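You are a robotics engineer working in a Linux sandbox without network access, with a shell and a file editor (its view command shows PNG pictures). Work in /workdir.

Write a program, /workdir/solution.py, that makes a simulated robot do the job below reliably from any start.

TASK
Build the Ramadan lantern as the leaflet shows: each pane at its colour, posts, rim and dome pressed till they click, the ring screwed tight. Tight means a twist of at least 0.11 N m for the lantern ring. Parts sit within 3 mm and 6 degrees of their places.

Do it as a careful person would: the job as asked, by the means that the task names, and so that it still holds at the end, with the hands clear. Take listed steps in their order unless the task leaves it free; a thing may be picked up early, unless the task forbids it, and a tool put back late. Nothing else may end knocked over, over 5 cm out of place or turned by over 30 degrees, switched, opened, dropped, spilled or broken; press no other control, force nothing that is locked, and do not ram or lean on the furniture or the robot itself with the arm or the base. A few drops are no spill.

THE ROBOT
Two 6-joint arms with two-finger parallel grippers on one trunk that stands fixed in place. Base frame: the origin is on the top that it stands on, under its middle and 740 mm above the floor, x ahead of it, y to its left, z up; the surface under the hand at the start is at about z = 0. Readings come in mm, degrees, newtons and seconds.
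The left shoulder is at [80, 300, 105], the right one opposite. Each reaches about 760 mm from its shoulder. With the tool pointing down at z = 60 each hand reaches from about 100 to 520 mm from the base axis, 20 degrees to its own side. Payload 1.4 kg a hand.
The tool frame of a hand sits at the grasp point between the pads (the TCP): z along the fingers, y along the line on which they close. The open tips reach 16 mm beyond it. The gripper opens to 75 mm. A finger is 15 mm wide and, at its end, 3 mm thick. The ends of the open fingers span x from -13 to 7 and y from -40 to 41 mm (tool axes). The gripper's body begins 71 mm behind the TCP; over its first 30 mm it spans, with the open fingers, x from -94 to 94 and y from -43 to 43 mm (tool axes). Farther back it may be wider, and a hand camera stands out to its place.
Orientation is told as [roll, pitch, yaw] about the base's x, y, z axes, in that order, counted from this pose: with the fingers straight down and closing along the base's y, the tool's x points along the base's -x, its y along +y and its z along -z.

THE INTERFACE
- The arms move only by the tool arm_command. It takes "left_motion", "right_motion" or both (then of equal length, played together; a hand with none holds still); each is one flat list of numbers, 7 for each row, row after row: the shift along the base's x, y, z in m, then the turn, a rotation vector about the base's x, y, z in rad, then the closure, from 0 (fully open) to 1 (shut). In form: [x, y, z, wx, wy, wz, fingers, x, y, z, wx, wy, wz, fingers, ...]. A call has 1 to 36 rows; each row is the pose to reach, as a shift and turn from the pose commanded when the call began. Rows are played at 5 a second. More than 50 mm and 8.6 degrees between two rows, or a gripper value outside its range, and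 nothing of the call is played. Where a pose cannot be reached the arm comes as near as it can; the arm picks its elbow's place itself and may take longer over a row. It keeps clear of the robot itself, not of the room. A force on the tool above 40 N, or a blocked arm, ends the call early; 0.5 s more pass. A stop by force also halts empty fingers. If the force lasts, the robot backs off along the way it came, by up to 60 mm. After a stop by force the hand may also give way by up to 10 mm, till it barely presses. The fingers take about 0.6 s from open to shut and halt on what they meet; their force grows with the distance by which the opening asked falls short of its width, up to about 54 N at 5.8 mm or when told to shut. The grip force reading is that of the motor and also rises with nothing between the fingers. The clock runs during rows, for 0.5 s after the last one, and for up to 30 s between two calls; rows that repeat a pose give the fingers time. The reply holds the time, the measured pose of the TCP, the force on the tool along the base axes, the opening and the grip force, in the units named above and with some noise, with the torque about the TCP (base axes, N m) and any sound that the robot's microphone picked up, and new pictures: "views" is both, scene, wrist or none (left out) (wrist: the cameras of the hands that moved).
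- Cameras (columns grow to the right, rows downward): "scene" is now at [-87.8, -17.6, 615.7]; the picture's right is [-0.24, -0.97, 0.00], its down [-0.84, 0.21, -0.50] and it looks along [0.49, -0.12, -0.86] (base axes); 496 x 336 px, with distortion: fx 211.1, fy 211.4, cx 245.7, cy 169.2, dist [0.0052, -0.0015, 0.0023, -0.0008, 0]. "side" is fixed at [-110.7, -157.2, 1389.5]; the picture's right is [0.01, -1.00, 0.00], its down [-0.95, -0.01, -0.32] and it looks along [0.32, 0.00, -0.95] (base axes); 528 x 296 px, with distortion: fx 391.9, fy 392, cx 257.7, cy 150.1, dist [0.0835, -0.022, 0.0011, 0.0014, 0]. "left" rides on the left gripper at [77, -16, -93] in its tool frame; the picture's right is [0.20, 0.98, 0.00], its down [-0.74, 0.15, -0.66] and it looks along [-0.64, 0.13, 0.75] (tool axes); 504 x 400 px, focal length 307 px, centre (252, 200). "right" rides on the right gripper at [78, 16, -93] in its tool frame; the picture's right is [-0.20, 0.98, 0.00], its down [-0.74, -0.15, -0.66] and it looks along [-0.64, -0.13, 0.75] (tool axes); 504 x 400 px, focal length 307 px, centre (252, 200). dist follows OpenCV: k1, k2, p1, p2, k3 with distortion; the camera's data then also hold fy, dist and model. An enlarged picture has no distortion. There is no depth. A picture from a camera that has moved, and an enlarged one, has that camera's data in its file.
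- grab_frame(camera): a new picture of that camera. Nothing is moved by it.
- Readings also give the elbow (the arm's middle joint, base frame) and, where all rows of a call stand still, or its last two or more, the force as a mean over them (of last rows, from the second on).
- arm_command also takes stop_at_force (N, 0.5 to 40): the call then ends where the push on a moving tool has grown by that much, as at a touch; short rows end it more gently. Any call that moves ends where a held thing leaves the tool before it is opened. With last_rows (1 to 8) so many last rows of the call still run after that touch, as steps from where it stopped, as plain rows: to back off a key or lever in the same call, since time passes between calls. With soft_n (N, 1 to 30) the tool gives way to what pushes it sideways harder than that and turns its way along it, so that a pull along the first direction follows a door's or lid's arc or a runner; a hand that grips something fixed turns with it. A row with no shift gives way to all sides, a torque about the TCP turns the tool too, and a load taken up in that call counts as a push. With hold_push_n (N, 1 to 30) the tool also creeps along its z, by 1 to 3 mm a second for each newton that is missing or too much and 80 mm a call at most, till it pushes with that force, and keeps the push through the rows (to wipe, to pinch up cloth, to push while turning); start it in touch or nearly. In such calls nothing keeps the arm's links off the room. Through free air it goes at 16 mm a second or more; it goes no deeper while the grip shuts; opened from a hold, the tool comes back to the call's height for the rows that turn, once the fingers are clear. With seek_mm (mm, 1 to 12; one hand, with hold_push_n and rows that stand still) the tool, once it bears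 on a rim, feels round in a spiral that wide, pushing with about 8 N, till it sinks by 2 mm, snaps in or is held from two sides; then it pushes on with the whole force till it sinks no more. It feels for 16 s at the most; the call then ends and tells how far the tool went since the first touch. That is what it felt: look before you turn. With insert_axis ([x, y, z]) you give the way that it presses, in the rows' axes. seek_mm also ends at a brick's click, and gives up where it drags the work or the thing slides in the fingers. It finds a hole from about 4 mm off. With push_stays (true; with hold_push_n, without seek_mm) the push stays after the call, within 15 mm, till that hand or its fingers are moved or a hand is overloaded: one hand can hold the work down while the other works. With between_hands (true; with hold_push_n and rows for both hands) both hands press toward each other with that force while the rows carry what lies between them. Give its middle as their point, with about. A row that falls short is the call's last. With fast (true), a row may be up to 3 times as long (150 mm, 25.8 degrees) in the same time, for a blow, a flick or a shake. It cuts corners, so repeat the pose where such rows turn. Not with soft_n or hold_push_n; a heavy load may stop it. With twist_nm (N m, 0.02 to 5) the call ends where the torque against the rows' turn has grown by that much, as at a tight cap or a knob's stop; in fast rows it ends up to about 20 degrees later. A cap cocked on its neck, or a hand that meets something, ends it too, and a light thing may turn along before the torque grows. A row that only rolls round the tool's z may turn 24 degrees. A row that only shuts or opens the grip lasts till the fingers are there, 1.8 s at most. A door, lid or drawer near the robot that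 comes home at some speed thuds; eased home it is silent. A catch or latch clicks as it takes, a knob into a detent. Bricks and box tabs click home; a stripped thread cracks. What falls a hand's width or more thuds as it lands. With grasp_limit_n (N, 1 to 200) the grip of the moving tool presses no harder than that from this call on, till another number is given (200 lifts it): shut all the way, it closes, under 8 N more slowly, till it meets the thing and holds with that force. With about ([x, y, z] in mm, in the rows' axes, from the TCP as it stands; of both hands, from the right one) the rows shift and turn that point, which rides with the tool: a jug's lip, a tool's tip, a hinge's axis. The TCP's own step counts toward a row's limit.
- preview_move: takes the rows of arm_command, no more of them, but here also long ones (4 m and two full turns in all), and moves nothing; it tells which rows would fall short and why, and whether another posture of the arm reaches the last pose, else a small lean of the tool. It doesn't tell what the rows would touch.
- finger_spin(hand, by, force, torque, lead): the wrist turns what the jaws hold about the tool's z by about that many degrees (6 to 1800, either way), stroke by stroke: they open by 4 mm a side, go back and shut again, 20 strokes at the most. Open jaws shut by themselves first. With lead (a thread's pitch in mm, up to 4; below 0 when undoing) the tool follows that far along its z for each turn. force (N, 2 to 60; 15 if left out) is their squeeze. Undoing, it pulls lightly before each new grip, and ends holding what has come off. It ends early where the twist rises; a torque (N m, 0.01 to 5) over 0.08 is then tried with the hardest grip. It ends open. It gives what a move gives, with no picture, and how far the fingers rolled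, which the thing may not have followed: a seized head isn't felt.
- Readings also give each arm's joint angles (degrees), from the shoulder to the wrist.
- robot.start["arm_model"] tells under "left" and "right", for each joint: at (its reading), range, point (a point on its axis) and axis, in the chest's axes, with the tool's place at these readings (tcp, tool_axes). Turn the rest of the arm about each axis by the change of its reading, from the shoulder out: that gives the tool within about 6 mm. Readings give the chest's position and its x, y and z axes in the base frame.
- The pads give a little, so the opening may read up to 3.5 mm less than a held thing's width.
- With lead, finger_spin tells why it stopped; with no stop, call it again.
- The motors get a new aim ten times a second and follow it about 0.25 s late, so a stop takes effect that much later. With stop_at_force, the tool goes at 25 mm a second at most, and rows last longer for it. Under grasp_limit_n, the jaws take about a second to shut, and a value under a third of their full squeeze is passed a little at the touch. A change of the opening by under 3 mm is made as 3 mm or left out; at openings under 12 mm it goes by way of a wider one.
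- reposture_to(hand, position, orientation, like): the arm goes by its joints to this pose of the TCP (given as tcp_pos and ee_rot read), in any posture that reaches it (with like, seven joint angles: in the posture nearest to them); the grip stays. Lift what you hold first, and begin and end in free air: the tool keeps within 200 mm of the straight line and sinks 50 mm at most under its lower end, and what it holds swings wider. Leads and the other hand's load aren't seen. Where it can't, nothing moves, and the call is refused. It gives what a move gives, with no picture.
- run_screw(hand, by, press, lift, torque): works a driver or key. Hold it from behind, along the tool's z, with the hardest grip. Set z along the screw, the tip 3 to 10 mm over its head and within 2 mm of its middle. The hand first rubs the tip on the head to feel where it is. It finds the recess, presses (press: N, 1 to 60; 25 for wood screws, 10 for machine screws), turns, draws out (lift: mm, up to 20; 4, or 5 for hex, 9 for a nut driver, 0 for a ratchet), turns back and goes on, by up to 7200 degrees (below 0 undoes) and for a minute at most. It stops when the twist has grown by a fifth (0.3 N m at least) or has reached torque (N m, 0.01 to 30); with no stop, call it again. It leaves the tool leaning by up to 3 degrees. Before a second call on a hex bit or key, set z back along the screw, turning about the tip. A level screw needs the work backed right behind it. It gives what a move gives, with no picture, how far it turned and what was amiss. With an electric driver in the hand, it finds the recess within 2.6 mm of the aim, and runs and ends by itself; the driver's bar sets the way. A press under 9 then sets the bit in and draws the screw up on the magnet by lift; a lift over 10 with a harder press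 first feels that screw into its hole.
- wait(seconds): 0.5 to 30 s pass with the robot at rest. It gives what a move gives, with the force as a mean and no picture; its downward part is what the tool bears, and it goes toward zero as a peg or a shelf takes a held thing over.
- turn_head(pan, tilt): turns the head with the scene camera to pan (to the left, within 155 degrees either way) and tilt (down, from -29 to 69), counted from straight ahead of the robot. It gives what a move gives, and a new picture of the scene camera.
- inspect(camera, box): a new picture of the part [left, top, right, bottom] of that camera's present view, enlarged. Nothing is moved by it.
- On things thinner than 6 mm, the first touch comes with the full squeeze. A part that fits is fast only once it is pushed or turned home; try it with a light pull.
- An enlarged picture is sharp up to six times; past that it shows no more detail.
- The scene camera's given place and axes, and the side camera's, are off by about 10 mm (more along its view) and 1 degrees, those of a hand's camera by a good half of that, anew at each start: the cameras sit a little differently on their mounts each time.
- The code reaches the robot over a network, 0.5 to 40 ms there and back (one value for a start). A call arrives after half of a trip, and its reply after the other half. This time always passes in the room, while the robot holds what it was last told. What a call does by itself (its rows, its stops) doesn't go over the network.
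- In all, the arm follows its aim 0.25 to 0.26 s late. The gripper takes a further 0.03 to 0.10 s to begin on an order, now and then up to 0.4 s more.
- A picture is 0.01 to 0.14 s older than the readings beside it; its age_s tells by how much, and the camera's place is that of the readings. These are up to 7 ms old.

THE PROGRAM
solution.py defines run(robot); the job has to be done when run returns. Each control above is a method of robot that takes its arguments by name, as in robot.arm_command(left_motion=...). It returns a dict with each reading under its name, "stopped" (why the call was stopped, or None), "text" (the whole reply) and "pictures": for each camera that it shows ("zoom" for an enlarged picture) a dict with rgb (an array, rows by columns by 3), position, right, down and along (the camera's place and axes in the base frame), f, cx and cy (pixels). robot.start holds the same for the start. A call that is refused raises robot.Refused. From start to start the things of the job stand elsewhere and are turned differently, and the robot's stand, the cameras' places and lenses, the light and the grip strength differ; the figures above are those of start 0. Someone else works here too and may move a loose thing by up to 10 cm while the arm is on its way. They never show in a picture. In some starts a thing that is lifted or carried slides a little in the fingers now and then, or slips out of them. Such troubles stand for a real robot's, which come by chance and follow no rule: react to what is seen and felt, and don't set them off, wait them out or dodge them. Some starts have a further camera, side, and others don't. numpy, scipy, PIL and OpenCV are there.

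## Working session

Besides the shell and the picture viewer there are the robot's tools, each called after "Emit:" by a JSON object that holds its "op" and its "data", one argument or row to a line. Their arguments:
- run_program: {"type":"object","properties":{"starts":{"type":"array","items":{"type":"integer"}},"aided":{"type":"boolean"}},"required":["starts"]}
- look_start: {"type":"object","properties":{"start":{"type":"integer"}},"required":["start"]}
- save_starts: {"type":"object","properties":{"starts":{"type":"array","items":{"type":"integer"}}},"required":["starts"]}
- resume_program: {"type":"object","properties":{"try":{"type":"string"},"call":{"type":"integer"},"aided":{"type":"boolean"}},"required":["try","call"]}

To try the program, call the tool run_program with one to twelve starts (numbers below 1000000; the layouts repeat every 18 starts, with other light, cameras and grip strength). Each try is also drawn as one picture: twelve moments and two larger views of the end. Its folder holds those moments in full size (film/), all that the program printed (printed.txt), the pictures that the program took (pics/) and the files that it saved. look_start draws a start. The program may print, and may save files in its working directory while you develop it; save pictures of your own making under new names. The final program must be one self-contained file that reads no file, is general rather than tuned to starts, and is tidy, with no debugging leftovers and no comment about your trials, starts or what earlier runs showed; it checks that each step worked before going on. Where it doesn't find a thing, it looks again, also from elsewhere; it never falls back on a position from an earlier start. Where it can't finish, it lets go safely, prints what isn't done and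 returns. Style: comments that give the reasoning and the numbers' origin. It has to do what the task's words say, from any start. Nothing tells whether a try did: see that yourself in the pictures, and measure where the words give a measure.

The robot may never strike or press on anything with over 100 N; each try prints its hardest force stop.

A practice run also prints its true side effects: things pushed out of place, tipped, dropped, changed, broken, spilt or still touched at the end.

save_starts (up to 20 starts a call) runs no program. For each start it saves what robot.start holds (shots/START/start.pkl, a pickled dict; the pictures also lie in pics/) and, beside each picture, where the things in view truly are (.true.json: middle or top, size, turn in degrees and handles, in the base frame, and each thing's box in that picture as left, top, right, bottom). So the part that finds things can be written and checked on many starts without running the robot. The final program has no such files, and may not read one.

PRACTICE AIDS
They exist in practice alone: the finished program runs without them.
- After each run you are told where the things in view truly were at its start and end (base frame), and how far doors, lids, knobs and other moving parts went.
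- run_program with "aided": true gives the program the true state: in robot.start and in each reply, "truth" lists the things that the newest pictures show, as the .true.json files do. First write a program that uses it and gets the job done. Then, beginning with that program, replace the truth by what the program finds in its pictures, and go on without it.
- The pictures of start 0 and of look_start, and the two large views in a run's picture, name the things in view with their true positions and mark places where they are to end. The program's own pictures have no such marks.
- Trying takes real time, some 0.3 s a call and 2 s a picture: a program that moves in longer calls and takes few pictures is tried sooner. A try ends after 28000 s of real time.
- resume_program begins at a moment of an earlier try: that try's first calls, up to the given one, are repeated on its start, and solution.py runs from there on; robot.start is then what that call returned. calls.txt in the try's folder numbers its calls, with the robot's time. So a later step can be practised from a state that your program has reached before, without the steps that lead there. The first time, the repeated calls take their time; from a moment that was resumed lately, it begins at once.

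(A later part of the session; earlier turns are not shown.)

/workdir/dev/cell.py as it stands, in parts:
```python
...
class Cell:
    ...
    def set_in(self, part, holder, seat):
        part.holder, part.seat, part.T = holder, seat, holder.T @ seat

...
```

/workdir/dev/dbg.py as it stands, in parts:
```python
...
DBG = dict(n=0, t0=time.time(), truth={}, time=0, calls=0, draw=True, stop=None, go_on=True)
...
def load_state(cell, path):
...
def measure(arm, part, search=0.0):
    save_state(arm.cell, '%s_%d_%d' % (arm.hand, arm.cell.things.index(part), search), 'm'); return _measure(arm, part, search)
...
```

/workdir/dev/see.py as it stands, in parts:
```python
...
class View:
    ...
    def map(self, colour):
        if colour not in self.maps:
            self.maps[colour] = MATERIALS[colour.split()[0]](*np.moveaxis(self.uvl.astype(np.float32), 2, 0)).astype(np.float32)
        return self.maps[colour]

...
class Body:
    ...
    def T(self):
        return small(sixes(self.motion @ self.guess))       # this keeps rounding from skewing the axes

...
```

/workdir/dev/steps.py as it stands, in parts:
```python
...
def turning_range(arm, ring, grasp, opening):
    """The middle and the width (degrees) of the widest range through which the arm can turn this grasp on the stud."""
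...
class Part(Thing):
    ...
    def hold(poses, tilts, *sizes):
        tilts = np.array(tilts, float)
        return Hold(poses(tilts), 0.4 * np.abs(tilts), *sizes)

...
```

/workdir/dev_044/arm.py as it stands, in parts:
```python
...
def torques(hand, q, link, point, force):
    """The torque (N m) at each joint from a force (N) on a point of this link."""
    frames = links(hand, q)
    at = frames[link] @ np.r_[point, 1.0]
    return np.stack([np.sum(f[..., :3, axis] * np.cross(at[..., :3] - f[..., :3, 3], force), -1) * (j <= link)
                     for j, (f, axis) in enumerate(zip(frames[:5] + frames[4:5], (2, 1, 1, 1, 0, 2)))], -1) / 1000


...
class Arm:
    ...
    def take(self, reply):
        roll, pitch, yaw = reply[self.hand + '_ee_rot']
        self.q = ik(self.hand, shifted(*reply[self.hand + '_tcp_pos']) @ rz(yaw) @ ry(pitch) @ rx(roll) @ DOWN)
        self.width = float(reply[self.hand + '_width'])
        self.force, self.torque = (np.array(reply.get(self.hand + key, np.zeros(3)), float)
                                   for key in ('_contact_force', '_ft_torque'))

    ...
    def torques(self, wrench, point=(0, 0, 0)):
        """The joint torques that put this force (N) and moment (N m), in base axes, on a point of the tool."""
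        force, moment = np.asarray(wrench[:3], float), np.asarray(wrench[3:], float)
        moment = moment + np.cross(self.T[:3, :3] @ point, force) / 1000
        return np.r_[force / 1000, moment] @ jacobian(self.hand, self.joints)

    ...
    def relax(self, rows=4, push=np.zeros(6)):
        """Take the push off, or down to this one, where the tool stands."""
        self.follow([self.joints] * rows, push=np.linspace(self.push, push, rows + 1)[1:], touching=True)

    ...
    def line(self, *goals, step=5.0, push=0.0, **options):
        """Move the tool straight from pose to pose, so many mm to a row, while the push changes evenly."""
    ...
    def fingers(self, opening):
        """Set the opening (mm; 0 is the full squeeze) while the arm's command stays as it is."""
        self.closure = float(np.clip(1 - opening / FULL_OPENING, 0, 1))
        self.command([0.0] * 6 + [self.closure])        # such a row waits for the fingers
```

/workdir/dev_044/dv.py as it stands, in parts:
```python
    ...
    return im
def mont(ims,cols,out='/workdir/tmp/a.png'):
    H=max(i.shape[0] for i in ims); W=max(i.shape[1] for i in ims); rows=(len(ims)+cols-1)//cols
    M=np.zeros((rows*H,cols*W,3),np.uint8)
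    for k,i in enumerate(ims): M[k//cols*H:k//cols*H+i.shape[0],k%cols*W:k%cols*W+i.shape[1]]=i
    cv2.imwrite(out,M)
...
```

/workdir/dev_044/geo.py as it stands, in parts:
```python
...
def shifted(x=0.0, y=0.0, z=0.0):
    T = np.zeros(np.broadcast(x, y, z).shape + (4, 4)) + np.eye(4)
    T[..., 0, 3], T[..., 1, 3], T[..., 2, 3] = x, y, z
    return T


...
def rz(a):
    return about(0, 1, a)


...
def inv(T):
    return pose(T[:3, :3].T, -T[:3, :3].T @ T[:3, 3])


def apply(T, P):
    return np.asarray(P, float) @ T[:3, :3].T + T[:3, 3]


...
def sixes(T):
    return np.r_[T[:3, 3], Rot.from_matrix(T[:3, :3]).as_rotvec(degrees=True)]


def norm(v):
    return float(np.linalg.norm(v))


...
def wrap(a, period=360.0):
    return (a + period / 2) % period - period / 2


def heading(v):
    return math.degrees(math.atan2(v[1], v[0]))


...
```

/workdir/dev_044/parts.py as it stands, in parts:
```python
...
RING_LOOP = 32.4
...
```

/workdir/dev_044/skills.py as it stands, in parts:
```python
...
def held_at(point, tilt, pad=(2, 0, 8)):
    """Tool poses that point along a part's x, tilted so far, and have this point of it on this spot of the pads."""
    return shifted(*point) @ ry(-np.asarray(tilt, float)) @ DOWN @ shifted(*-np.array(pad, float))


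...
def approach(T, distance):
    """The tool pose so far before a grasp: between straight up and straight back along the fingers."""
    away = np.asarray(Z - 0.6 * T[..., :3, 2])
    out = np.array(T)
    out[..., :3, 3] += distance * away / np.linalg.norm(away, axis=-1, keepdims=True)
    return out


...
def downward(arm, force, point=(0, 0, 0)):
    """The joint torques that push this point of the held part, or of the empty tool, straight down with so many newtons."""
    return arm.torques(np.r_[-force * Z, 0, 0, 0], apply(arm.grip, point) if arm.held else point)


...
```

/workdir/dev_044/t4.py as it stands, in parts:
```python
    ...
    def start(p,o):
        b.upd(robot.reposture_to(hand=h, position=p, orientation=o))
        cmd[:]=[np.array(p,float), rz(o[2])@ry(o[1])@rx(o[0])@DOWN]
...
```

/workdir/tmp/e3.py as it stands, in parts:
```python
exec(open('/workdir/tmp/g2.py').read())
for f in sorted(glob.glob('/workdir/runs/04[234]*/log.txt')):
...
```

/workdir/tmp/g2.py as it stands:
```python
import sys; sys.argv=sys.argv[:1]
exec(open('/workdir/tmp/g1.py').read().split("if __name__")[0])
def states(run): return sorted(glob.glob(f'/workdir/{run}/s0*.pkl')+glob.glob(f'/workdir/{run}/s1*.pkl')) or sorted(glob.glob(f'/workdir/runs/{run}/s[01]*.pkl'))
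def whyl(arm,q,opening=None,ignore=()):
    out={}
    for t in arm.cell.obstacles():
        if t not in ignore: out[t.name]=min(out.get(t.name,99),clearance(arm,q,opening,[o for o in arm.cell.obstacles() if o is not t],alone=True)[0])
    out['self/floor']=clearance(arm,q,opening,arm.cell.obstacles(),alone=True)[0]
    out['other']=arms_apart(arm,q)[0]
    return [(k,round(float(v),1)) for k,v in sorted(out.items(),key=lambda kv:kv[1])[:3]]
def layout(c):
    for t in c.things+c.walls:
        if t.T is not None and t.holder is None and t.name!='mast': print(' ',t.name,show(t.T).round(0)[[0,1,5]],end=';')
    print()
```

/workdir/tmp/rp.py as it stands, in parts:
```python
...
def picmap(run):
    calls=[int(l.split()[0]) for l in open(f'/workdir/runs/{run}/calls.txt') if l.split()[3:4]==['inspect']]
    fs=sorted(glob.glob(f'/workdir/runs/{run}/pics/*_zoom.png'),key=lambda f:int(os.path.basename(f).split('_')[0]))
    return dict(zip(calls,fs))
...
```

```bash
cd /workdir && sed -n 900,1075p runs/044_start1010/log.txt | grep -v " lantern \|  far\|^c[0-9]*    #\| held " | cut -c1-190 | head -90; grep -l "pop" runs/0[34]*/log.txt; cat runs/044_start1010/printed.txt | tail -5
```

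```text
c786 see right ring [211.4 -515.1 18.3 -102 -0.6 90.1] [0.21 -0.87 0.97 -0.21 -0.25 -0.5] 0.99 273 #351@786
c786 grasp ring right [-0 -12.5 8.5 -90 90 0.] [-73.8 -5.2 135.2 47.1 11.7 -106.4] 
c788 see right ring [212.7 -515.8 17.8 -101.2 -1.6 90.4] [-0.69 0.68 -1.15 0.76 -0.03 -1.06] 0.87 280 #352@788
c790 see right ring [214.1 -515.5 16.3 -101.1 -2.5 90.5] [0.23 1.75 -1.09 0.1 0.06 -0.85] 0.93 349 #353@790
c791 at grasp [-0.02 -0.09 0.37 0.27 -0.02 0.16] 
c792 closed 21.00 58.50 
c793 lifted 21.00 
c793 range 290.00 90.00 
c793 route 22.00 100 1 3 
c795 watch 0 24 [0.58 0.04 -0.82] 1.56 0.83 
c803 hover 1.98 [-0.37 0.01 0.26 0.34 -0.24 0.12] 
c808 on stud [0.6 0.1 8.1 3.7 -0.2 -0.3] [0.8 0.2 3.8] 
c812 turned [0.4 -0 8 0.3 0 -45.6] 
c817 pulled -1.60 [0.3 -0.4 6.9 -0.4 -0.1 -46.7] [2.3 0.9 -3.8] 
c823 LEFT ring [0.44 0.54 -0.1 0.12 0.09 -0.8] 0.78 434 
c823 range right [377.5 105.] 
c823 route 22.00 100 1 3 
c829 stroke 0 6.69 -94.17 28.33 36.30 [-0.3 -1.6 2.6] 
c830    end 18.99 0.07 [1.1 -2.7 0.5] 4.70 True 
c831 creep 344.99 344.85 -0.00 4.70 
c834 stroke 1 6.66 -105.15 17.35 5.20 [-0.89 1.03 -0.92] 
c835    end 0.40 0.04 [0.8 -2 0.1] 5.20 False 
c839 stroke 2 6.61 -122.19 90.31 36.50 [1.23 -0.9 -1.08] 
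c840    end -0.02 0.06 [0.7 -0.5 -0.7] 36.50 False 
c847 stroke 3 6.15 -139.06 73.44 4.80 [0.46 0.61 0.55] 
c848    end -0.17 0.07 [2.5 -0.8 0.8] 4.80 False 
c852 stroke 4 5.95 -212.69 89.81 36.50 [-0.32 0.64 1.01] 
c853    end -0.45 0.08 [1.9 -2.2 -0.1] 36.50 False 
c857 stroke 5 5.70 -303.06 89.44 5.00 [0.58 0.15 1.37] 
c858    end -0.01 0.03 [1.9 -0.7 -0.5] 5.00 False 
c865 stroke 6 5.48 -33.10 89.40 36.50 [0.73 0.49 -0.27] 
c866    end -0.15 0.07 [1.8 -1.8 -0.8] 36.50 False 
c870 stroke 7 5.23 -122.72 89.78 4.80 [1.03 -0.01 -0.19] 
c871    end -0.08 0.07 [1.3 -1.1 0.1] 4.80 False 
c875 stroke 8 4.98 -212.75 89.75 36.50 [0.94 -0.41 0.87] 
c876    end 0.06 0.04 [2.4 -2.6 -0.1] 36.50 False 
c882 stroke 9 4.63 56.05 88.55 4.80 [0.18 -0.34 0.07] 
c883    end 0.15 0.06 [2.6 -1.3 -0.6] 4.80 False 
c886 stroke 10 4.38 -32.35 90.15 36.50 [1.42 -0.15 0.61] 
c887    end 0.55 0.06 [1.4 -1.3 -0.1] 36.50 False 
c890 stroke 11 4.13 -121.95 90.55 4.80 [-0.62 -0.49 0.2] 
c891    end -0.15 0.01 [0.5 0.3 -1.1] 4.80 False 
c897 stroke 12 3.97 146.64 89.14 36.50 [0.44 0.87 0.24] 
c898    end 0.17 0.07 [2.6 -2.4 -1.] 36.50 False 
c901 stroke 13 3.72 57.67 90.17 5.00 [0.94 0.37 0.62] 
c902    end 0.20 0.12 [1.8 -1.6 0.6] 4.80 False 
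c905 stroke 14 3.47 -32.30 90.20 36.50 [0.51 -0.15 0.61] 
c906    end 0.35 0.05 [1.9 -2.2 0.1] 36.50 False 
c912 stroke 15 3.10 -122.88 89.62 4.80 [0.83 0.46 -0.53] 
c913    end 0.02 0.06 [2.4 -2.5 0.8] 4.80 False 
c916 stroke 16 2.85 -212.48 90.02 36.50 [0.58 1.04 0.06] 
c917    end 0.27 0.06 [1.5 -1.7 -0.2] 36.50 False 
c920 stroke 17 2.60 -302.23 90.27 4.80 [0.1 0.13 0.81] 
c921    end 0.02 0.03 [2 -1.2 0.1] 4.80 False 
c927 stroke 18 2.43 -33.00 89.50 36.50 [2.2 -0.3 -0.2] 
c928    end 0.57 0.05 [1.8 -0.8 0.3] 36.50 False 
c931 stroke 19 2.19 -121.93 90.57 4.80 [0.28 0.72 0.61] 
c932    end -0.01 0.07 [2.4 -0.8 -2.4] 4.80 False 
c935 stroke 20 1.93 -212.51 89.99 36.50 [0.43 0.14 0.05] 
c936    end -0.23 0.07 [2.1 -1.9 0.8] 36.50 False 
c942 stroke 21 1.61 55.15 87.65 4.80 [0.73 1.27 -0.57] 
c943    end -0.27 0.06 [2.5 -2.1 -0.3] 4.80 False 
c946 stroke 22 1.36 -32.77 89.73 36.50 [0.87 -0.06 1.13] 
c947    end 0.03 0.07 [2.9 -2.1 -0.1] 36.50 False 
c950 stroke 23 1.12 -122.47 90.03 4.80 [-0.45 -0.09 0.34] 
c951    end 0.03 0.08 [0.9 -1 0.1] 4.80 False 
c957 stroke 24 0.94 146.86 89.36 36.50 [0.77 0.22 0.72] 
c958   TEXT ['stopped in row 7 (right hand): the torque grew by the amount asked; the commanded pose is now the measured one'] 
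runs/039_start43/log.txt
runs/042_start89/log.txt
runs/043_start1019/log.txt
runs/044_start1010/log.txt
runs/044_start1013/log.txt
runs/044_start1014/log.txt
BUILT
real 3899 sim 1518 calls 968 arm 3206 pics 443
```

```bash
cd /workdir && for r in 039_start43 042_start89 043_start1019 044_start1010 044_start1013 044_start1014; do echo "== $r"; grep -v " lantern \|  far\|^c[0-9]*    #\| held \[\|c[0-9]* held " runs/$r/log.txt | grep -B3 -A3 "pop" | cut -c1-170; done; grep -n " 82[5-9] \| 83[0-2] \|^82[5-9]\|^83[0-2]" runs/044_start1010/calls.txt | cut -c1-200; grep "^82[6-9]\|^83[0-2]" runs/044_start1010/joints.txt
```

```text
== 039_start43
c615 press 12 False [-0.67 -0.49 1.42 0.13 -0.03 0.25] [-1.1 1.5 13.9] 2.90 
c616   TEXT ['heard: snap', 'stops so far: 1'] 
c616 press 24 True [-0.8 -1.2 -4 -0.2 0.4 0.4] [1.4 5.1 21.6] 2.90 
c617   TEXT ['heard: pop', 'stops so far: 1'] 
c618   TEXT ['stops so far: 1'] 
c619   TEXT ['stops so far: 1'] 
c622 LEFT post [-0.5 -0.5 1.9 -0.2 -0.4 5.] 0.82 111 
== 042_start89
c861 on stud [-1.2 -3.3 10.3 -0.1 -0.8 -0.1] [-1.1 -0.5 4.3] 
c866 pulled 8.90 [-3.6 -6.1 21.6 1 -2.2 0.] [1.1 -0.5 -1.4] 
c874 hover 1.27 [0.3 -1.6 0.48 -0.19 -0.42 -0.29] 
c876   TEXT ['heard: pop'] 
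c879 on stud [0.2 -0.5 7.1 -0 0.1 -1.6] [0.8 2.4 3.2] 
c883 turned [1.8 0.8 9.8 0.9 0.5 -80.3] 
c888 pulled -1.03 [2.2 0.3 6.9 3.9 -2.1 -80.] [1.3 1.3 -2.8] 
== 043_start1019
c915 hover 3.90 [-0.4 0.1 -2.1 -0.3 0.5 0.3] 
c919 hover 2.56 [0.21 -0.46 -0.31 -0.46 0.25 0.01] 
c923 on stud [0.2 0.1 6.9 1 -0.3 -0.9] [0.7 -0.1 3.3] 
c926   TEXT ['heard: pop'] 
c927 turned [-10.6 1.7 14.2 -5.9 -5.6 -76.7] 
c931 ===== set_part ring 1 1389.30 
c934 see scene base [234.2 24.6 1.4 -0.1 0 -118.2] [0 0 0 0 0 -0.] 0.00 0 #408@934
== 044_start1010
c823 range right [377.5 105.] 
c823 route 22.00 100 1 3 
c829 stroke 0 6.69 -94.17 28.33 36.30 [-0.3 -1.6 2.6] 
c830   TEXT ['heard: pop, pop', 'stopped in row 3 (right hand): the held thing left the tool; the commanded pose is now the measured one'] 
c830    end 18.99 0.07 [1.1 -2.7 0.5] 4.70 True 
c831 creep 344.99 344.85 -0.00 4.70 
c834 stroke 1 6.66 -105.15 17.35 5.20 [-0.89 1.03 -0.92] 
== 044_start1013
c932 stroke 4 5.47 70.00 90.00 36.40 [1.29 1.98 0.36] 
c933    end -0.18 0.07 [0.6 -0.4 -1.] 36.40 False 
c937 stroke 5 5.22 -20.30 89.70 4.40 [1.69 -0.17 -1.28] 
c938   TEXT ['heard: pop'] 
c938    end 0.37 0.04 [0.7 -2.6 -0.4] 4.40 False 
c945 stroke 6 4.96 -109.77 90.23 36.40 [1.3 0.5 2.4] 
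c946    end -0.23 0.04 [0.1 -2.2 0.1] 36.40 False 
== 044_start1014
c862 stroke 2 6.20 25.71 90.71 36.70 [1.2 1.54 1.36] 
c863    end 0.33 0.05 [-0.3 -1.5 0.1] 36.70 False 
c870 stroke 3 5.83 -64.70 90.30 4.50 [2.3 0.7 -1.1] 
c871   TEXT ['heard: pop'] 
c871    end 0.49 0.06 [0.7 -1.3 0.5] 4.50 False 
c875 stroke 4 5.58 -154.56 90.44 36.70 [-0.06 0.05 -0.14] 
c876    end 0.29 0.05 [0.9 -0.3 -0.5] 36.70 False 
825:825 1212.0 s inspect
826:826 1212.1 s inspect
827:827 1212.4 s inspect
828:828 1217.4 s arm_command
829:829 1218.5 s arm_command
830:830 1219.5 s arm_command
831:831 1220.8 s arm_command
832:832 1222.0 s arm_command
828 -20.6 -35.4 111.6 84.1 -41.2 -61.1 77.5 -26.3 111.5 37.5 -23.2 -14.9 14.1 60.2
829 -20.6 -35.4 111.6 84.1 -41.2 -61.1 77.6 -26.5 111.6 37.4 -23.3 -15.2 14.1 36.3
830 -20.6 -35.4 111.6 84.1 -41.2 -61.1 82.3 -23.1 108.9 40.6 -35.4 -23.5 14.1 4.7
831 -20.6 -35.4 111.6 84.1 -41.2 -61.2 83.2 -22.4 108.4 41.3 -37.6 -25.4 14.1 4.7
832 -20.6 -35.4 111.6 84.1 -41.2 -61.2 83.0 -22.0 108.3 41.7 -37.1 -25.4 14.1 60.1
```

```bash
cd /workdir && ls runs/044_start1010/film runs/044_start1010/*.json runs/044_start1010/*.txt 2>/dev/null | head -40; grep -n "^c8[1-4][0-9] .*#" runs/044_start1010/log.txt | cut -c1-60 | tr '\n' ' '; grep -n "^c8[2-4][0-9] held\|^c8[2-4][0-9] lantern\|^c8[2-4][0-9]   far" runs/044_start1010/log.txt | cut -c1-170
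```

```text
runs/044_start1010/calls.txt
runs/044_start1010/joints.txt
runs/044_start1010/log.txt
runs/044_start1010/printed.txt
runs/044_start1010/prof.txt

runs/044_start1010/film:
00_0s.png
01_49s.png
02_94s.png
03_164s.png
04_234s.png
05_370s.png
06_518s.png
07_753s.png
08_879s.png
09_1086s.png
10_1276s.png
11_1518s.png
952:c817    #363@815 953:c817    #364@816 954:c817    #365@817 960:c823    #366@821 961:c823    #367@822 962:c823    #368@823 970:c827    #369@825 971:c827    #370@826 972:c827    #371@827 988:c845    #372@843 989:c845    #373@845 956:c821 lantern [-0.6 -3 -0.5] [0.47 -0.13 -0.03] 0.95 38 5.84 
957:c822   far scene [0.13 -1.57 -0.52] 0.88 170 
958:c823   far left [-2.6 -2.1 -1.] 0.87 202 
959:c823 held 0 [1.14 -0.89 1.99] [0.33 0.22 -1.18] 0.78 434 rel [0.5 -0.5 221.3 0.1 0.1 -95.] 
966:c825 lantern [0 0 0.] [0 0 0.] 0.00 0 18.00 
967:c826   far scene [-0.47 -1.42 -0.96] 0.82 231 
968:c827   far left [-2.5 -2 -1.] 0.88 198 
969:c827 held 0 [1.34 -0.14 1.58] [-0.28 0.02 0.97] 0.86 347 rel [0.1 -0.3 221.8 -0.2 -0.1 -94.2] 
981:c843 lantern [-0.8 0.1 2.9] [0.79 0.04 -0.46] 0.87 74 3.42 
982:c844   far scene [-0.27 -0.28 0.01] 0.50 8 
983:c845   far left [-0.93 -1.24 1.35] 0.86 184 
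984:c845 held 0 [0.14 -0.37 -0.89] [-0.6 0.3 19.] 0.22 76 rel [0.1 0.4 220.4 -0.6 0.3 167.1] 
985:c845 held 20 [0.07 0.11 -1.17] [-1.7 0.3 29.3] 0.47 153 rel [-0.2 0 220.1 -1.6 0.6 -162.6] 
986:c845 held -20 [-0.09 0.16 -1.08] [0.2 -0.5 -15.2] 0.19 67 rel [-0.2 -0.1 220.2 0.3 -0.6 112.9] 
987:c845 held 40 [0.6 -0.88 -0.44] [2.9 0.3 32.9] 0.82 218 rel [-0.2 0.4 220.6 2.7 -0.6 -139.1] 
```

```bash
cd /workdir && cat > tmp/e4.py <<'E'
exec(open('/workdir/tmp/g2.py').read())
run=sys.argv_[0] if 0 else os.environ['RUN']; calls=[int(c) for c in os.environ['C'].split()]
ims=[]
for c in calls:
    im=cv2.imread(picmap(run)[c]); im=cv2.resize(im,(504,int(504*im.shape[0]/im.shape[1]))); im=np.clip(im*1.3,0,255).astype(np.uint8); cv2.putText(im,str(c),(4,16),0,.6,(0,255,255),2); ims.append(np.pad(im,((0,400-im.shape[0]),(0,0),(0,0))))
while len(ims)%3: ims.append(ims[0]*0)
cv2.imwrite('/workdir/tmp/a.png',np.vstack([np.hstack(ims[i:i+3]) for i in range(0,len(ims),3)]))
E
RUN=044_start1010 C="825 826 827 843 844 845" python3 tmp/e4.py
```

```text
(no output)
```

View /workdir/tmp/a.png

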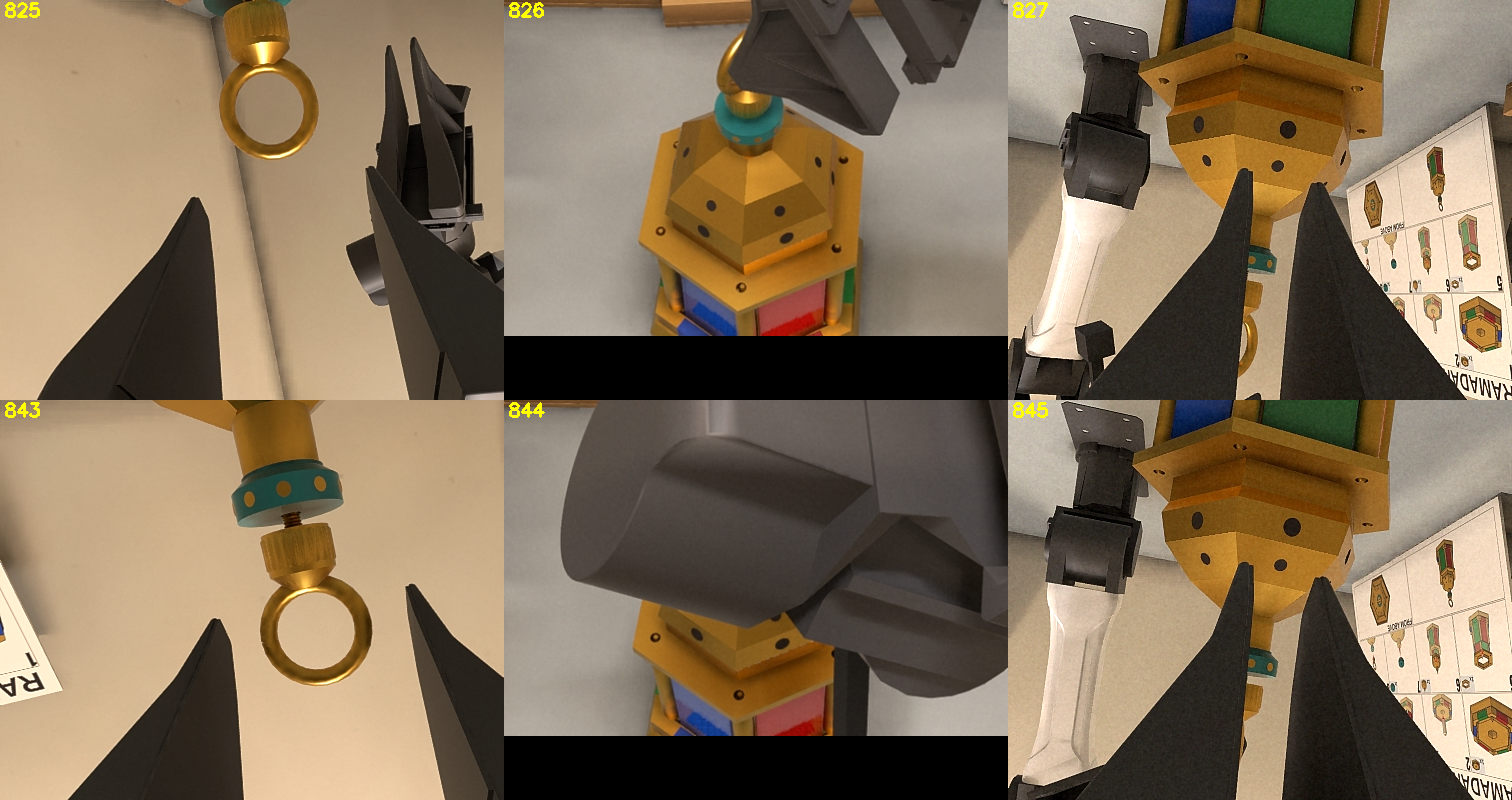

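View /workdir/runs/044_start1010/film.png

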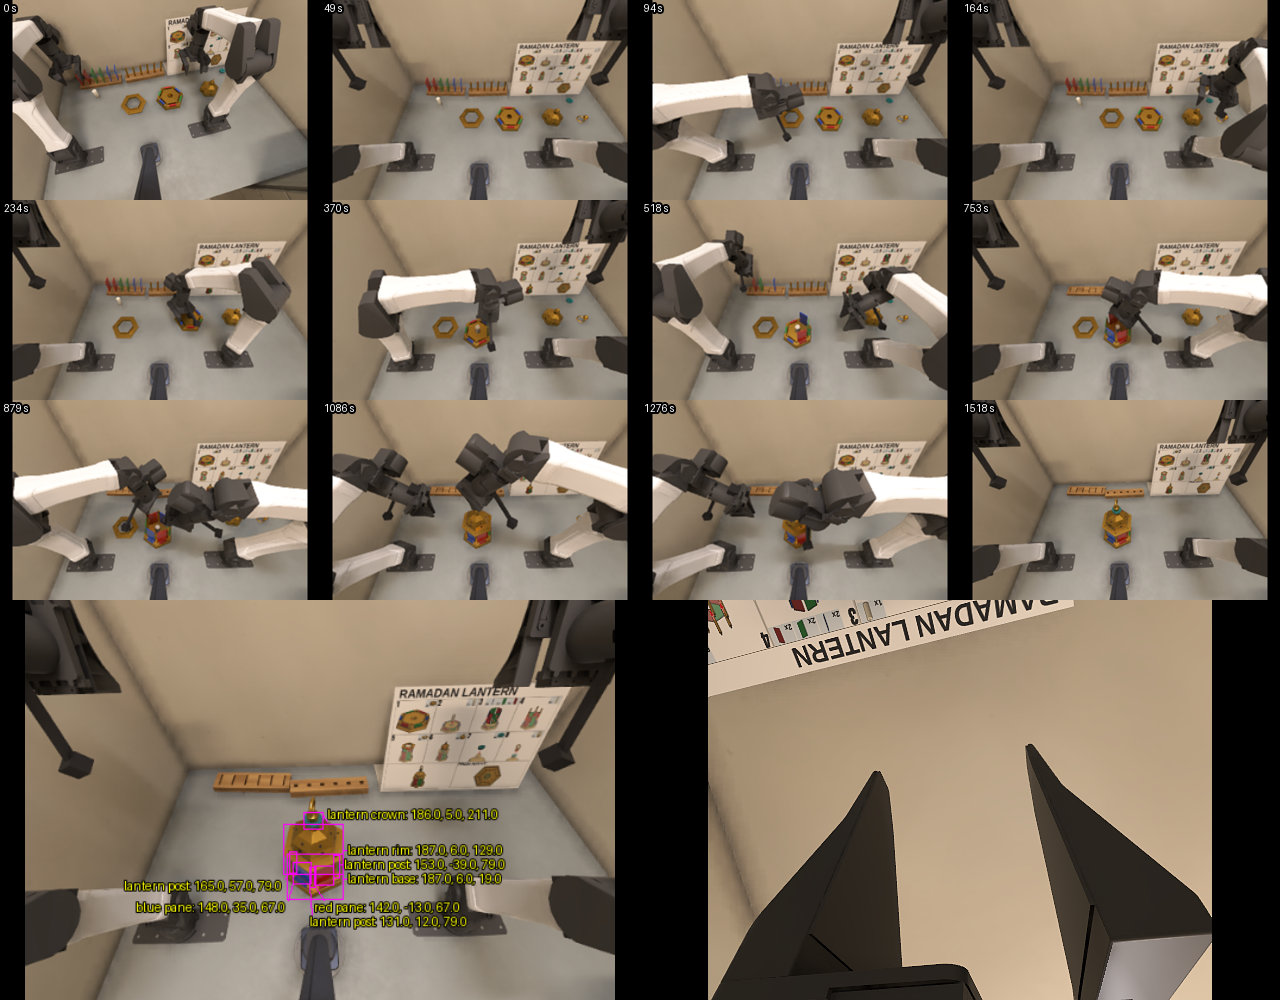

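```bash
cd /workdir && python3 - <<'E'
import cv2, numpy as np
ims=[]
for r in ('044_start1013','044_start1014','042_start89','043_start1019','044_start1024','044_start1025'):
    im=cv2.imread(f'runs/{r}/film.png')[740:960,100:600].copy(); cv2.putText(im,r,(4,14),0,.5,(255,255,255),1); ims.append(im)
cv2.imwrite('tmp/a.png',np.vstack([np.hstack(ims[:3]),np.hstack(ims[3:])]))
E
for r in 044_start1013 044_start1014; do grep "stroke\|   end\|pop\|creep\|final\|LEFT ring\|LEFT dome\|LEFT rim" runs/$r/log.txt | cut -c1-110 | awk 'NR<=24 || /final/'; done
```

```text
c766 LEFT rim [0.37 -0.08 0.28 -0.14 0.18 -0.09] 0.85 304 
c809 LEFT dome [-0.7 0 5.1 -0.4 0.3 -0.6] 0.37 103 
c903 LEFT ring [0 -0.3 -0.4 0.2 0 2.4] 0.78 585 
c909 stroke 0 6.45 15.27 35.27 36.40 [-1.41 -0.36 -0.45] 
c910    end 0.47 0.07 [0.3 -1.6 0.3] 36.40 False 
c914 stroke 1 6.36 -19.33 90.67 5.20 [1.71 -1.01 0.13] 
c915    end 0.57 0.03 [-0.3 -2 -0.1] 5.20 False 
c919 stroke 2 6.10 -109.58 90.42 36.40 [1.1 2.8 1.1] 
c920    end 0.27 0.03 [0.6 -0.4 0.5] 36.40 False 
c927 stroke 3 5.72 159.64 89.64 4.80 [2.2 -0.9 1.2] 
c928    end 0.08 0.11 [0 -2.2 0.] 4.80 False 
c932 stroke 4 5.47 70.00 90.00 36.40 [1.29 1.98 0.36] 
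c933    end -0.18 0.07 [0.6 -0.4 -1.] 36.40 False 
c937 stroke 5 5.22 -20.30 89.70 4.40 [1.69 -0.17 -1.28] 
c938   TEXT ['heard: pop'] 
c938    end 0.37 0.04 [0.7 -2.6 -0.4] 4.40 False 
c945 stroke 6 4.96 -109.77 90.23 36.40 [1.3 0.5 2.4] 
c946    end -0.23 0.04 [0.1 -2.2 0.1] 36.40 False 
c949 stroke 7 4.71 -200.23 89.77 4.80 [0.69 0.75 -0.19] 
c950    end 0.33 0.03 [-0.6 -3.1 0.1] 4.40 False 
c953 stroke 8 4.46 -289.67 90.33 36.40 [2.3 0.3 0.6] 
c954    end 0.33 0.05 [1.4 -2 -0.3] 36.40 False 
c960 stroke 9 4.17 -19.30 90.70 4.40 [-0.17 0.68 1.23] 
c961    end 0.05 0.05 [0.3 -2.5 2.1] 4.40 False 
c1045 final 127.87 0.26 36.40 
c719 LEFT rim [-0.62 0.57 1.6 0.03 0.64 0.26] 0.93 513 
c755 LEFT dome [-0.4 2.1 1.6 1.8 -0.4 0.4] 0.42 108 
c846 LEFT ring [-0.1 0.4 -0.1 0 0.2 -5.9] 0.79 602 
c852 stroke 0 6.53 141.94 26.94 36.40 [-1.14 -1.81 -0.27] 
c853    end 1.01 0.12 [1.4 -0.6 1.1] 36.40 False 
c857 stroke 1 6.46 116.11 91.11 5.00 [1.41 0.48 1.34] 
c858    end 0.79 0.04 [-0.2 -1.2 0.] 5.00 False 
c862 stroke 2 6.20 25.71 90.71 36.70 [1.2 1.54 1.36] 
c863    end 0.33 0.05 [-0.3 -1.5 0.1] 36.70 False 
c870 stroke 3 5.83 -64.70 90.30 4.50 [2.3 0.7 -1.1] 
c871   TEXT ['heard: pop'] 
c871    end 0.49 0.06 [0.7 -1.3 0.5] 4.50 False 
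c875 stroke 4 5.58 -154.56 90.44 36.70 [-0.06 0.05 -0.14] 
c876    end 0.29 0.05 [0.9 -0.3 -0.5] 36.70 False 
c880 stroke 5 5.33 -244.81 90.19 4.50 [-0.13 0.16 0.78] 
c881    end -0.16 0.06 [0.8 -0.9 0.2] 4.50 False 
c888 stroke 6 5.13 24.84 89.84 36.70 [0.54 0.19 -0.4] 
c889    end 0.34 0.04 [1.7 -0.9 0.1] 36.70 False 
c893 stroke 7 4.88 -64.58 90.42 4.80 [-0.03 0.32 1.3] 
c894    end 0.37 0.10 [1.4 -2.3 0.4] 4.80 False 
c897 stroke 8 4.63 -154.63 90.37 36.70 [-0.31 0.29 -0.22] 
c898    end 0.36 0.07 [1.4 -1.3 -2.3] 36.70 False 
c904 stroke 9 4.30 116.67 91.67 4.80 [0.55 -0.23 1.25] 
c905    end 0.69 0.03 [1.8 -2.1 0.5] 4.80 False 
c987 final 262.18 0.29 36.40 
```

View /workdir/tmp/a.png

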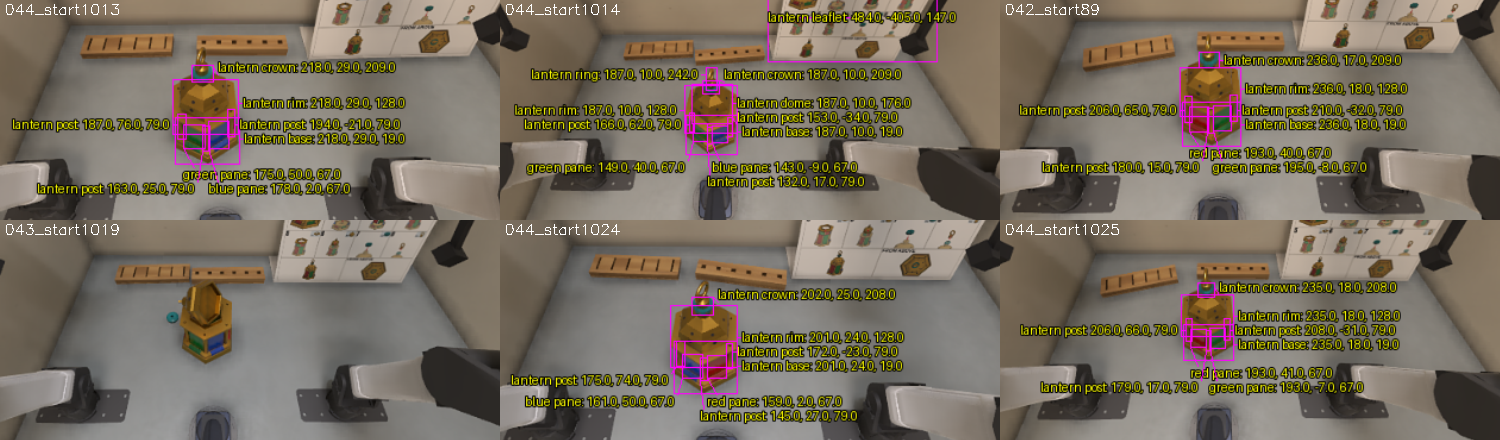

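```bash
cd /workdir && ls runs/044_start1013/*.pkl | tail -22 | xargs -n1 basename | tr '\n' ' '; cat b.sh; cat dev/t22.py; sed -n '900,912p' runs/044_start1013/calls.txt; grep "press\|snap" runs/044_start1013/log.txt | tail -12 | cut -c1-120;  grep "press\|snap" runs/044_start1014/log.txt | tail -6 | cut -c1-120; sed -n 330,350p dev/steps.py
```

```text
s0085_base.pkl s0105_base.pkl s0111_rim.pkl s0164_candle.pkl s0202_red_pane.pkl s0241_green_pane.pkl s0283_blue_pane.pkl s0318_blue_pane.pkl s0348_green_pane.pkl s0385_red_pane.pkl s0414_post.pkl s0419_post_rack.pkl s0448_post.pkl s0551_post.pkl s0591_post.pkl s0624_post.pkl s0658_post.pkl s0710_rim.pkl s0766_dome.pkl s0809_crown.pkl s0844_ring.pkl s1048_end.pkl #!/bin/sh
cd /workdir; ./build.sh geo.py see.py body.py parts.py room.py arm.py cell.py find.py skills.py steps.py dbg.py ${1:+$1.py}
def main(cell):
    import re
    rng = np.random.default_rng(1); out = []
    def preview(arm, path, kind):
        rows = fk(arm.hand, path)
        motion = [float(x) for T in rows for x in (*(T[:3, 3] - arm.aim[:3, 3]) / 1000, *turn_between(arm.aim, T), 0.5)]
        try: text = cell.robot.preview_move(**{arm.hand + '_motion': motion})['text']
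        except cell.robot.Refused as e: text = 'REFUSED ' + str(e)
        out.append(dict(kind=kind, hand=arm.hand, path=path, other=arm.other.q.copy(), text=text))
    for arm in cell.arms.values():
        arm.line(shifted(z=20) @ arm.T @ ry(-6))
    overlook(cell)
    arm = cell.right
    while len(out) < 120:
        b = rng.uniform(-100, 100); R = rz(b + rng.uniform(-90, 90)) @ ry(-rng.uniform(-20, 50)) @ rx(rng.uniform(-20, 20)) @ DOWN; z = rng.uniform(10, 160)
        q = ik(arm.hand, np.array([shifted(*(arm.shoulder + apply(rz(b), (r, 0, z)))) @ R for r in np.linspace(240, 40, 28)]))
        ok = np.cumprod(margin(q) > 1).sum()
        if ok > 12: preview(arm, np.vstack([np.linspace(ik(arm.hand, arm.aim), q[0], 9)[1:], q[:ok]]), 'self')
    for k in range(4):
        cell.left.travel(shifted(*[(300, 60, 250), (230, 0, 220), (260, 120, 300), (230, 300, 240)][k]) @ rz([-45, -60, -40, 0][k]) @ ry(-[30, 45, 60, 25][k]) @ DOWN, parking=True)
        n = len(out) + 30
        while len(out) < n:
            c = cell.left.balls()[0]; p = c[rng.integers(8, ARM_BALLS) if rng.random() < .4 else rng.integers(ARM_BALLS, len(c))] + rng.normal(0, 40, 3)
            q = ik('right', shifted(*p) @ rz(heading(p - arm.shoulder) + rng.uniform(-60, 60)) @ ry(-rng.uniform(10, 75)) @ DOWN)
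            q0 = ik(arm.hand, arm.aim); mid = q.copy(); mid[0] -= 45
            if margin(q) > 1: preview(arm, np.vstack([np.linspace(q0, mid, 7)[1:], np.linspace(mid, q, 31)[1:]]), 'other')
    pickle.dump(out, open('preview.pkl', 'wb')); print(out[0]['text'][:600]); print(out[-40]['text'][:600])
900 1266.6 s arm_command
901 1266.6 s inspect
902 1266.8 s inspect
903 1267.0 s inspect
904 1272.1 s arm_command
905 1272.2 s inspect
906 1272.3 s inspect
907 1272.5 s inspect
908 1277.0 s arm_command
909 1278.4 s arm_command
910 1280.6 s arm_command
911 1281.8 s arm_command
912 1282.7 s arm_command
c652 press 4 True [3.7 0.5 2.2 -0 -1.2 0.1] [1 -0.8 5.1] 2.80 
c704 press 4 False [-0.2 3.3 0.6 -0.1 0.3 0.4] [0.7 -0.8 4.4] 2.80 
c705   TEXT ['heard: snap'] 
c705 press 12 True [-0 4.7 1.5 -0.2 0.2 0.5] [-1.3 -0.1 12.8] 2.80 
c740 press 4 False [1 2 1.2 0.4 -0.4 -0.] [0.8 -1.4 4.9] 2.00 
c741 press 9 False [1.4 2.2 2.2 0.5 -0.7 -0.] [0.2 -1.9 9.6] 2.00 
c762   TEXT ['heard: snap'] 
c797 press 4 False [2.4 -1.1 3.4 -0.3 -1 -0.2] [1.1 1 5.7] 22.80 
c798 press 12 False [6.5 -1.3 7.2 -0.4 -2.9 -0.2] [0.4 -0.4 13.3] 22.80 
c801 press 20 False [0.85 -0.78 1.69 -0.27 -1.62 -0.15] [0.4 1.1 20.9] 22.80 
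c804   TEXT ['heard: snap'] 
c804 press 27 True [6.1 -1.6 1.9 -0.6 -3.1 -0.4] [1.3 1.4 27.1] 22.80 
c714   TEXT ['heard: snap'] 
c743 press 4 False [1.2 1.4 2.3 -0 -1 0.3] [1.4 1.7 3.5] 23.00 
c744 press 12 False [4.2 1.7 4.8 -0 -2.2 0.4] [0.4 2.3 11.5] 23.00 
c747 press 20 False [2.2 -1.5 1.7 0.8 -2.6 0.4] [2.2 2.1 18.3] 23.00 
c750   TEXT ['heard: snap'] 
c750 press 27 True [7.3 -1.3 -0.5 0.7 -3.3 0.4] [1.7 3.2 24.8] 23.00 
        sunk = (apply(goal, fingertips) - apply(arm.T, fingertips))[2]
        note('collar', force, rim.clicked, sixes(inv(goal) @ arm.T), sunk, arm.force, arm.width)
        if rim.clicked or sunk > 6 + 0.3 * force:       # the joints' flex alone makes it seem to sink 0.3 mm a newton
            break
    arm.relax()
    arm.line(approach(arm.T, 35))
    return arm


def set_rim(cell, rim):
    """The rim is held at one side, so it is only laid on the pins with that grip."""
    arm, seat = fetch(cell, rim, 18)
    bring(arm, shifted(z=18) @ seat)
    for _ in pecks(arm, shifted(z=POST_PIN) @ seat):
        if press(arm, seat, (9,), apply(inv(arm.grip), (3, 0, 12))) or -3.5 < offset(arm, seat)[2] < 4.5:
            break
    let_go(arm, 12)
    confirm(arm if rim.clicked else press_collar(cell, rim), rim)


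def set_dome(cell, dome):
```

```bash
cd /workdir && ls runs/044_start1013/m09[0-2]* && cat > dev/t23.py <<'E'
def main(cell):
    import glob
    load_state(cell, glob.glob('/workdir/runs/044_start1013/m0904*')[0]); DBG['draw'] = False
    ring = cell.parts[-1]; cell.fitting = ring; ring.clicked = True
    for a in cell.arms.values(): a.take(cell.robot.start)
    grasp = held_at((0, 0, RING_LOOP), 60, (0, 0, 10))
    arm = max(cell.arms.values(), key=lambda arm: turning_range(arm, ring, grasp, 60)[1])
    end = turning_range(arm, ring, grasp, 60)[0] - 50
    found = measure(arm, ring, 4); seat = inv(cell.base.T @ ring.place) @ found.T
    height, yaw = 6.45, heading(seat[:, 0])
    def tool(yaw): return cell.base.T @ shifted(z=height) @ ring.place @ rz(yaw) @ grasp
    def sweep(first, last, **o): arm.line(*[tool(y) for y in np.linspace(first, last, int(abs(first - last) / 8) + 2)[1:]], rest=0, **o)
    def hand_yaw(): return end + wrap(heading((inv(cell.base.T @ ring.place) @ arm.T @ inv(grasp))[:, 0]) - end)
    def close(y):
        arm.fingers(0); ring.holder = None; arm.hold(ring, inv(arm.T) @ cell.base.T @ shifted(z=height) @ ring.place @ rz(y))
    def load(w):
        arm.line(arm.T, push=arm.torques(np.array(w, float), apply(arm.grip, (0, 0, RING_LOOP))), touching=True)
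    def say(*a): print(*map(fmt, a))
    def repress():
        for f in (12, 20, 27, 34):
            arm.line(shifted(z=-1.5) @ arm.T, step=0.3, push=downward(arm, f), touching=True)
            say('  press', f, ring.clicked, sixes(inv(T0) @ ring.T), arm.force, arm.width)
            if ring.clicked: break
        arm.relax(6); arm.line(T0 @ inv(arm.grip), touching=True)
    begin = end + 8 + (yaw - end - 8) % 90
    arm.line(approach(tool(begin), 40), tool(begin)); close(yaw); sweep(begin, end, step=14, touching=True)
    yaw -= begin - hand_yaw(); arm.held = None; arm.fingers(60)
    begin = end + 8 + (yaw - end - 8) % 90
    sweep(hand_yaw(), begin, step=14); close(yaw); sweep(begin, begin - 45, step=14, touching=True)
    T0 = ring.T.copy(); say('width', arm.width, arm.force, arm.torque)
    side = arm.T[:3, 1]; ahead = np.cross(side, Z)
    tests = [('tilt P0', 0, np.r_[0, 0, 0, 0.1 * ahead]), ('side P0', 0, np.r_[0.7 * side, 0, 0, 0]), ('ahead P0', 0, np.r_[0.7 * ahead, 0, 0, 0]),
             ('tilt P8', 8, np.r_[0, 0, 0, 0.1 * ahead]), ('side P8', 8, np.r_[0.7 * side, 0, 0, 0]), ('pull', 0, np.r_[0, 0, 1.0, 0, 0, 0])]
    for name, P, w in tests:
        try:
            load([0, 0, -P, 0, 0, 0]); T1 = ring.T.copy()
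            for k in range(1, 13):
                load(np.r_[0, 0, -P, 0, 0, 0] + k * w); d = sixes(inv(T1) @ ring.T)
                if k % 2 == 0 or not ring.clicked: say(name, k, ring.clicked, d, arm.force, arm.torque)
                if not ring.clicked or norm(d[:3]) > 9 or norm(d[3:]) > 5: break
            say(name, 'ended', k, ring.clicked)
            arm.line(T0 @ inv(arm.grip), step=2, touching=True)
            if not ring.clicked: repress()
        except Trouble as e: say('TROUBLE', e)
    arm.held = None; arm.fingers(60); arm.line(approach(arm.T, 40)); cell.set_in(ring, cell.base, ring.seat)
E
./b.sh t23
```

```text
runs/044_start1013/m0900_right_18_0.pkl
runs/044_start1013/m0904_right_18_4.pkl
runs/044_start1013/m0922_right_18_0.pkl
```

Emit:
{"op": "resume_program", "data": {
  "try": "044_start1013",
  "call": 904
}}

```text
start 1013: the program crashed; ended at 1272 s after 0 calls; force stops 0; side effects: none; picture: runs/045_start1013/film.png
truly, at the start (base frame, mm): lantern base middle [271.0, -156.0, 19.0], turned -176.0 degrees; lantern candle middle [120.0, -113.0, 29.0], turned 83.0 degrees; red pane middle [454.0, 340.0, 56.0], turned 1.0 degrees; green pane middle [455.0, 260.0, 56.0], turned 1.0 degrees; blue pane middle [457.0, 180.0, 56.0], turned 1.0 degrees; red pane middle [454.0, 300.0, 56.0], turned 1.0 degrees; green pane middle [456.0, 220.0, 56.0], turned 1.0 degrees; blue pane middle [457.0, 140.0, 56.0], turned 1.0 degrees; lantern crown middle [268.0, -445.0, 6.0], turned -149.0 degrees; lantern post middle [453.0, 40.0, 54.0], turned -90.0 degrees; lantern post middle [453.0, 0.0, 54.0], turned -90.0 degrees; lantern post middle [453.0, -40.0, 54.0], turned -90.0 degrees; lantern post middle [453.0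, -80.0, 54.0], turned -90.0 degrees; lantern post middle [453.0, -120.0, 54.0], turned -90.0 degrees; lantern post middle [453.0, -160.0, 54.0], turned -90.0 degrees; lantern rim middle [329.0, 20.0, 8.0], turned -88.0 degrees
truly, at the end (base frame, mm): lantern base middle [218.0, 29.0, 19.0], turned -176.0 degrees; lantern candle middle [218.0, 29.0, 45.0], turned 72.0 degrees; red pane middle [215.0, 78.0, 67.0], turned 4.0 degrees; green pane middle [262.0, 8.0, 67.0], turned -116.0 degrees; blue pane middle [258.0, 56.0, 67.0], turned -56.0 degrees; red pane middle [222.0, -19.0, 67.0], turned 4.0 degrees; green pane middle [175.0, 50.0, 67.0], turned -116.0 degrees; blue pane middle [178.0, 2.0, 67.0], turned -56.0 degrees; lantern crown middle [218.0, 30.0, 208.0], turned -44.0 degrees; lantern post middle [187.0, 76.0, 79.0], turned -123.0 degrees; lantern post middle [243.0, 80.0, 79.0], turned -56.0 degrees; lantern post middle [162.0, 25.0, 79.0], turned -43.0 degrees; lantern post middle [274.0, 33.0, 79.0], turned -15.0 degrees; lantern post middle [194.0, -21.0, 79.0], turned -60.0 degrees; lantern post middle [250.0, -17.0, 79.0], turned -55.0 degrees; lantern rim middle [218.0, 29.0, 128.0], turned -116.0 degrees
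Traceback (most recent call last):
  File "solution.py", line 2654, in run
    pr = cProfile.Profile(); cell = Cell(robot); furnish(cell); DBG['cell'] = cell
                                    ~~~~^^^^^^^
  File "solution.py", line 1055, in __init__
    self.arms = {hand: Arm(self, hand) for hand in SIDE}
                       ~~~^^^^^^^^^^^^
  File "solution.py", line 902, in __init__
    self.mount = inv(self.aim) @ camera_pose(cell.robot.start['pictures'][hand])
                                             ~~~~~~~~~~~~~~~~~~~~~~~~~~~~^^^^^^
KeyError: 'left'
```

```bash
cd /workdir && python3 - <<'E'
import sys; sys.path.insert(0,'tmp'); from sub import sub
sub('dbg.py',"    pr = cProfile.Profile(); cell","    if 'left' not in robot.start.get('pictures', {}): robot.start['pictures'] = pickle.load(open('/workdir/shots/0/start.pkl', 'rb'))['pictures']\n    pr = cProfile.Profile(); cell")
E
./b.sh t23
```

```text
(no output)
```

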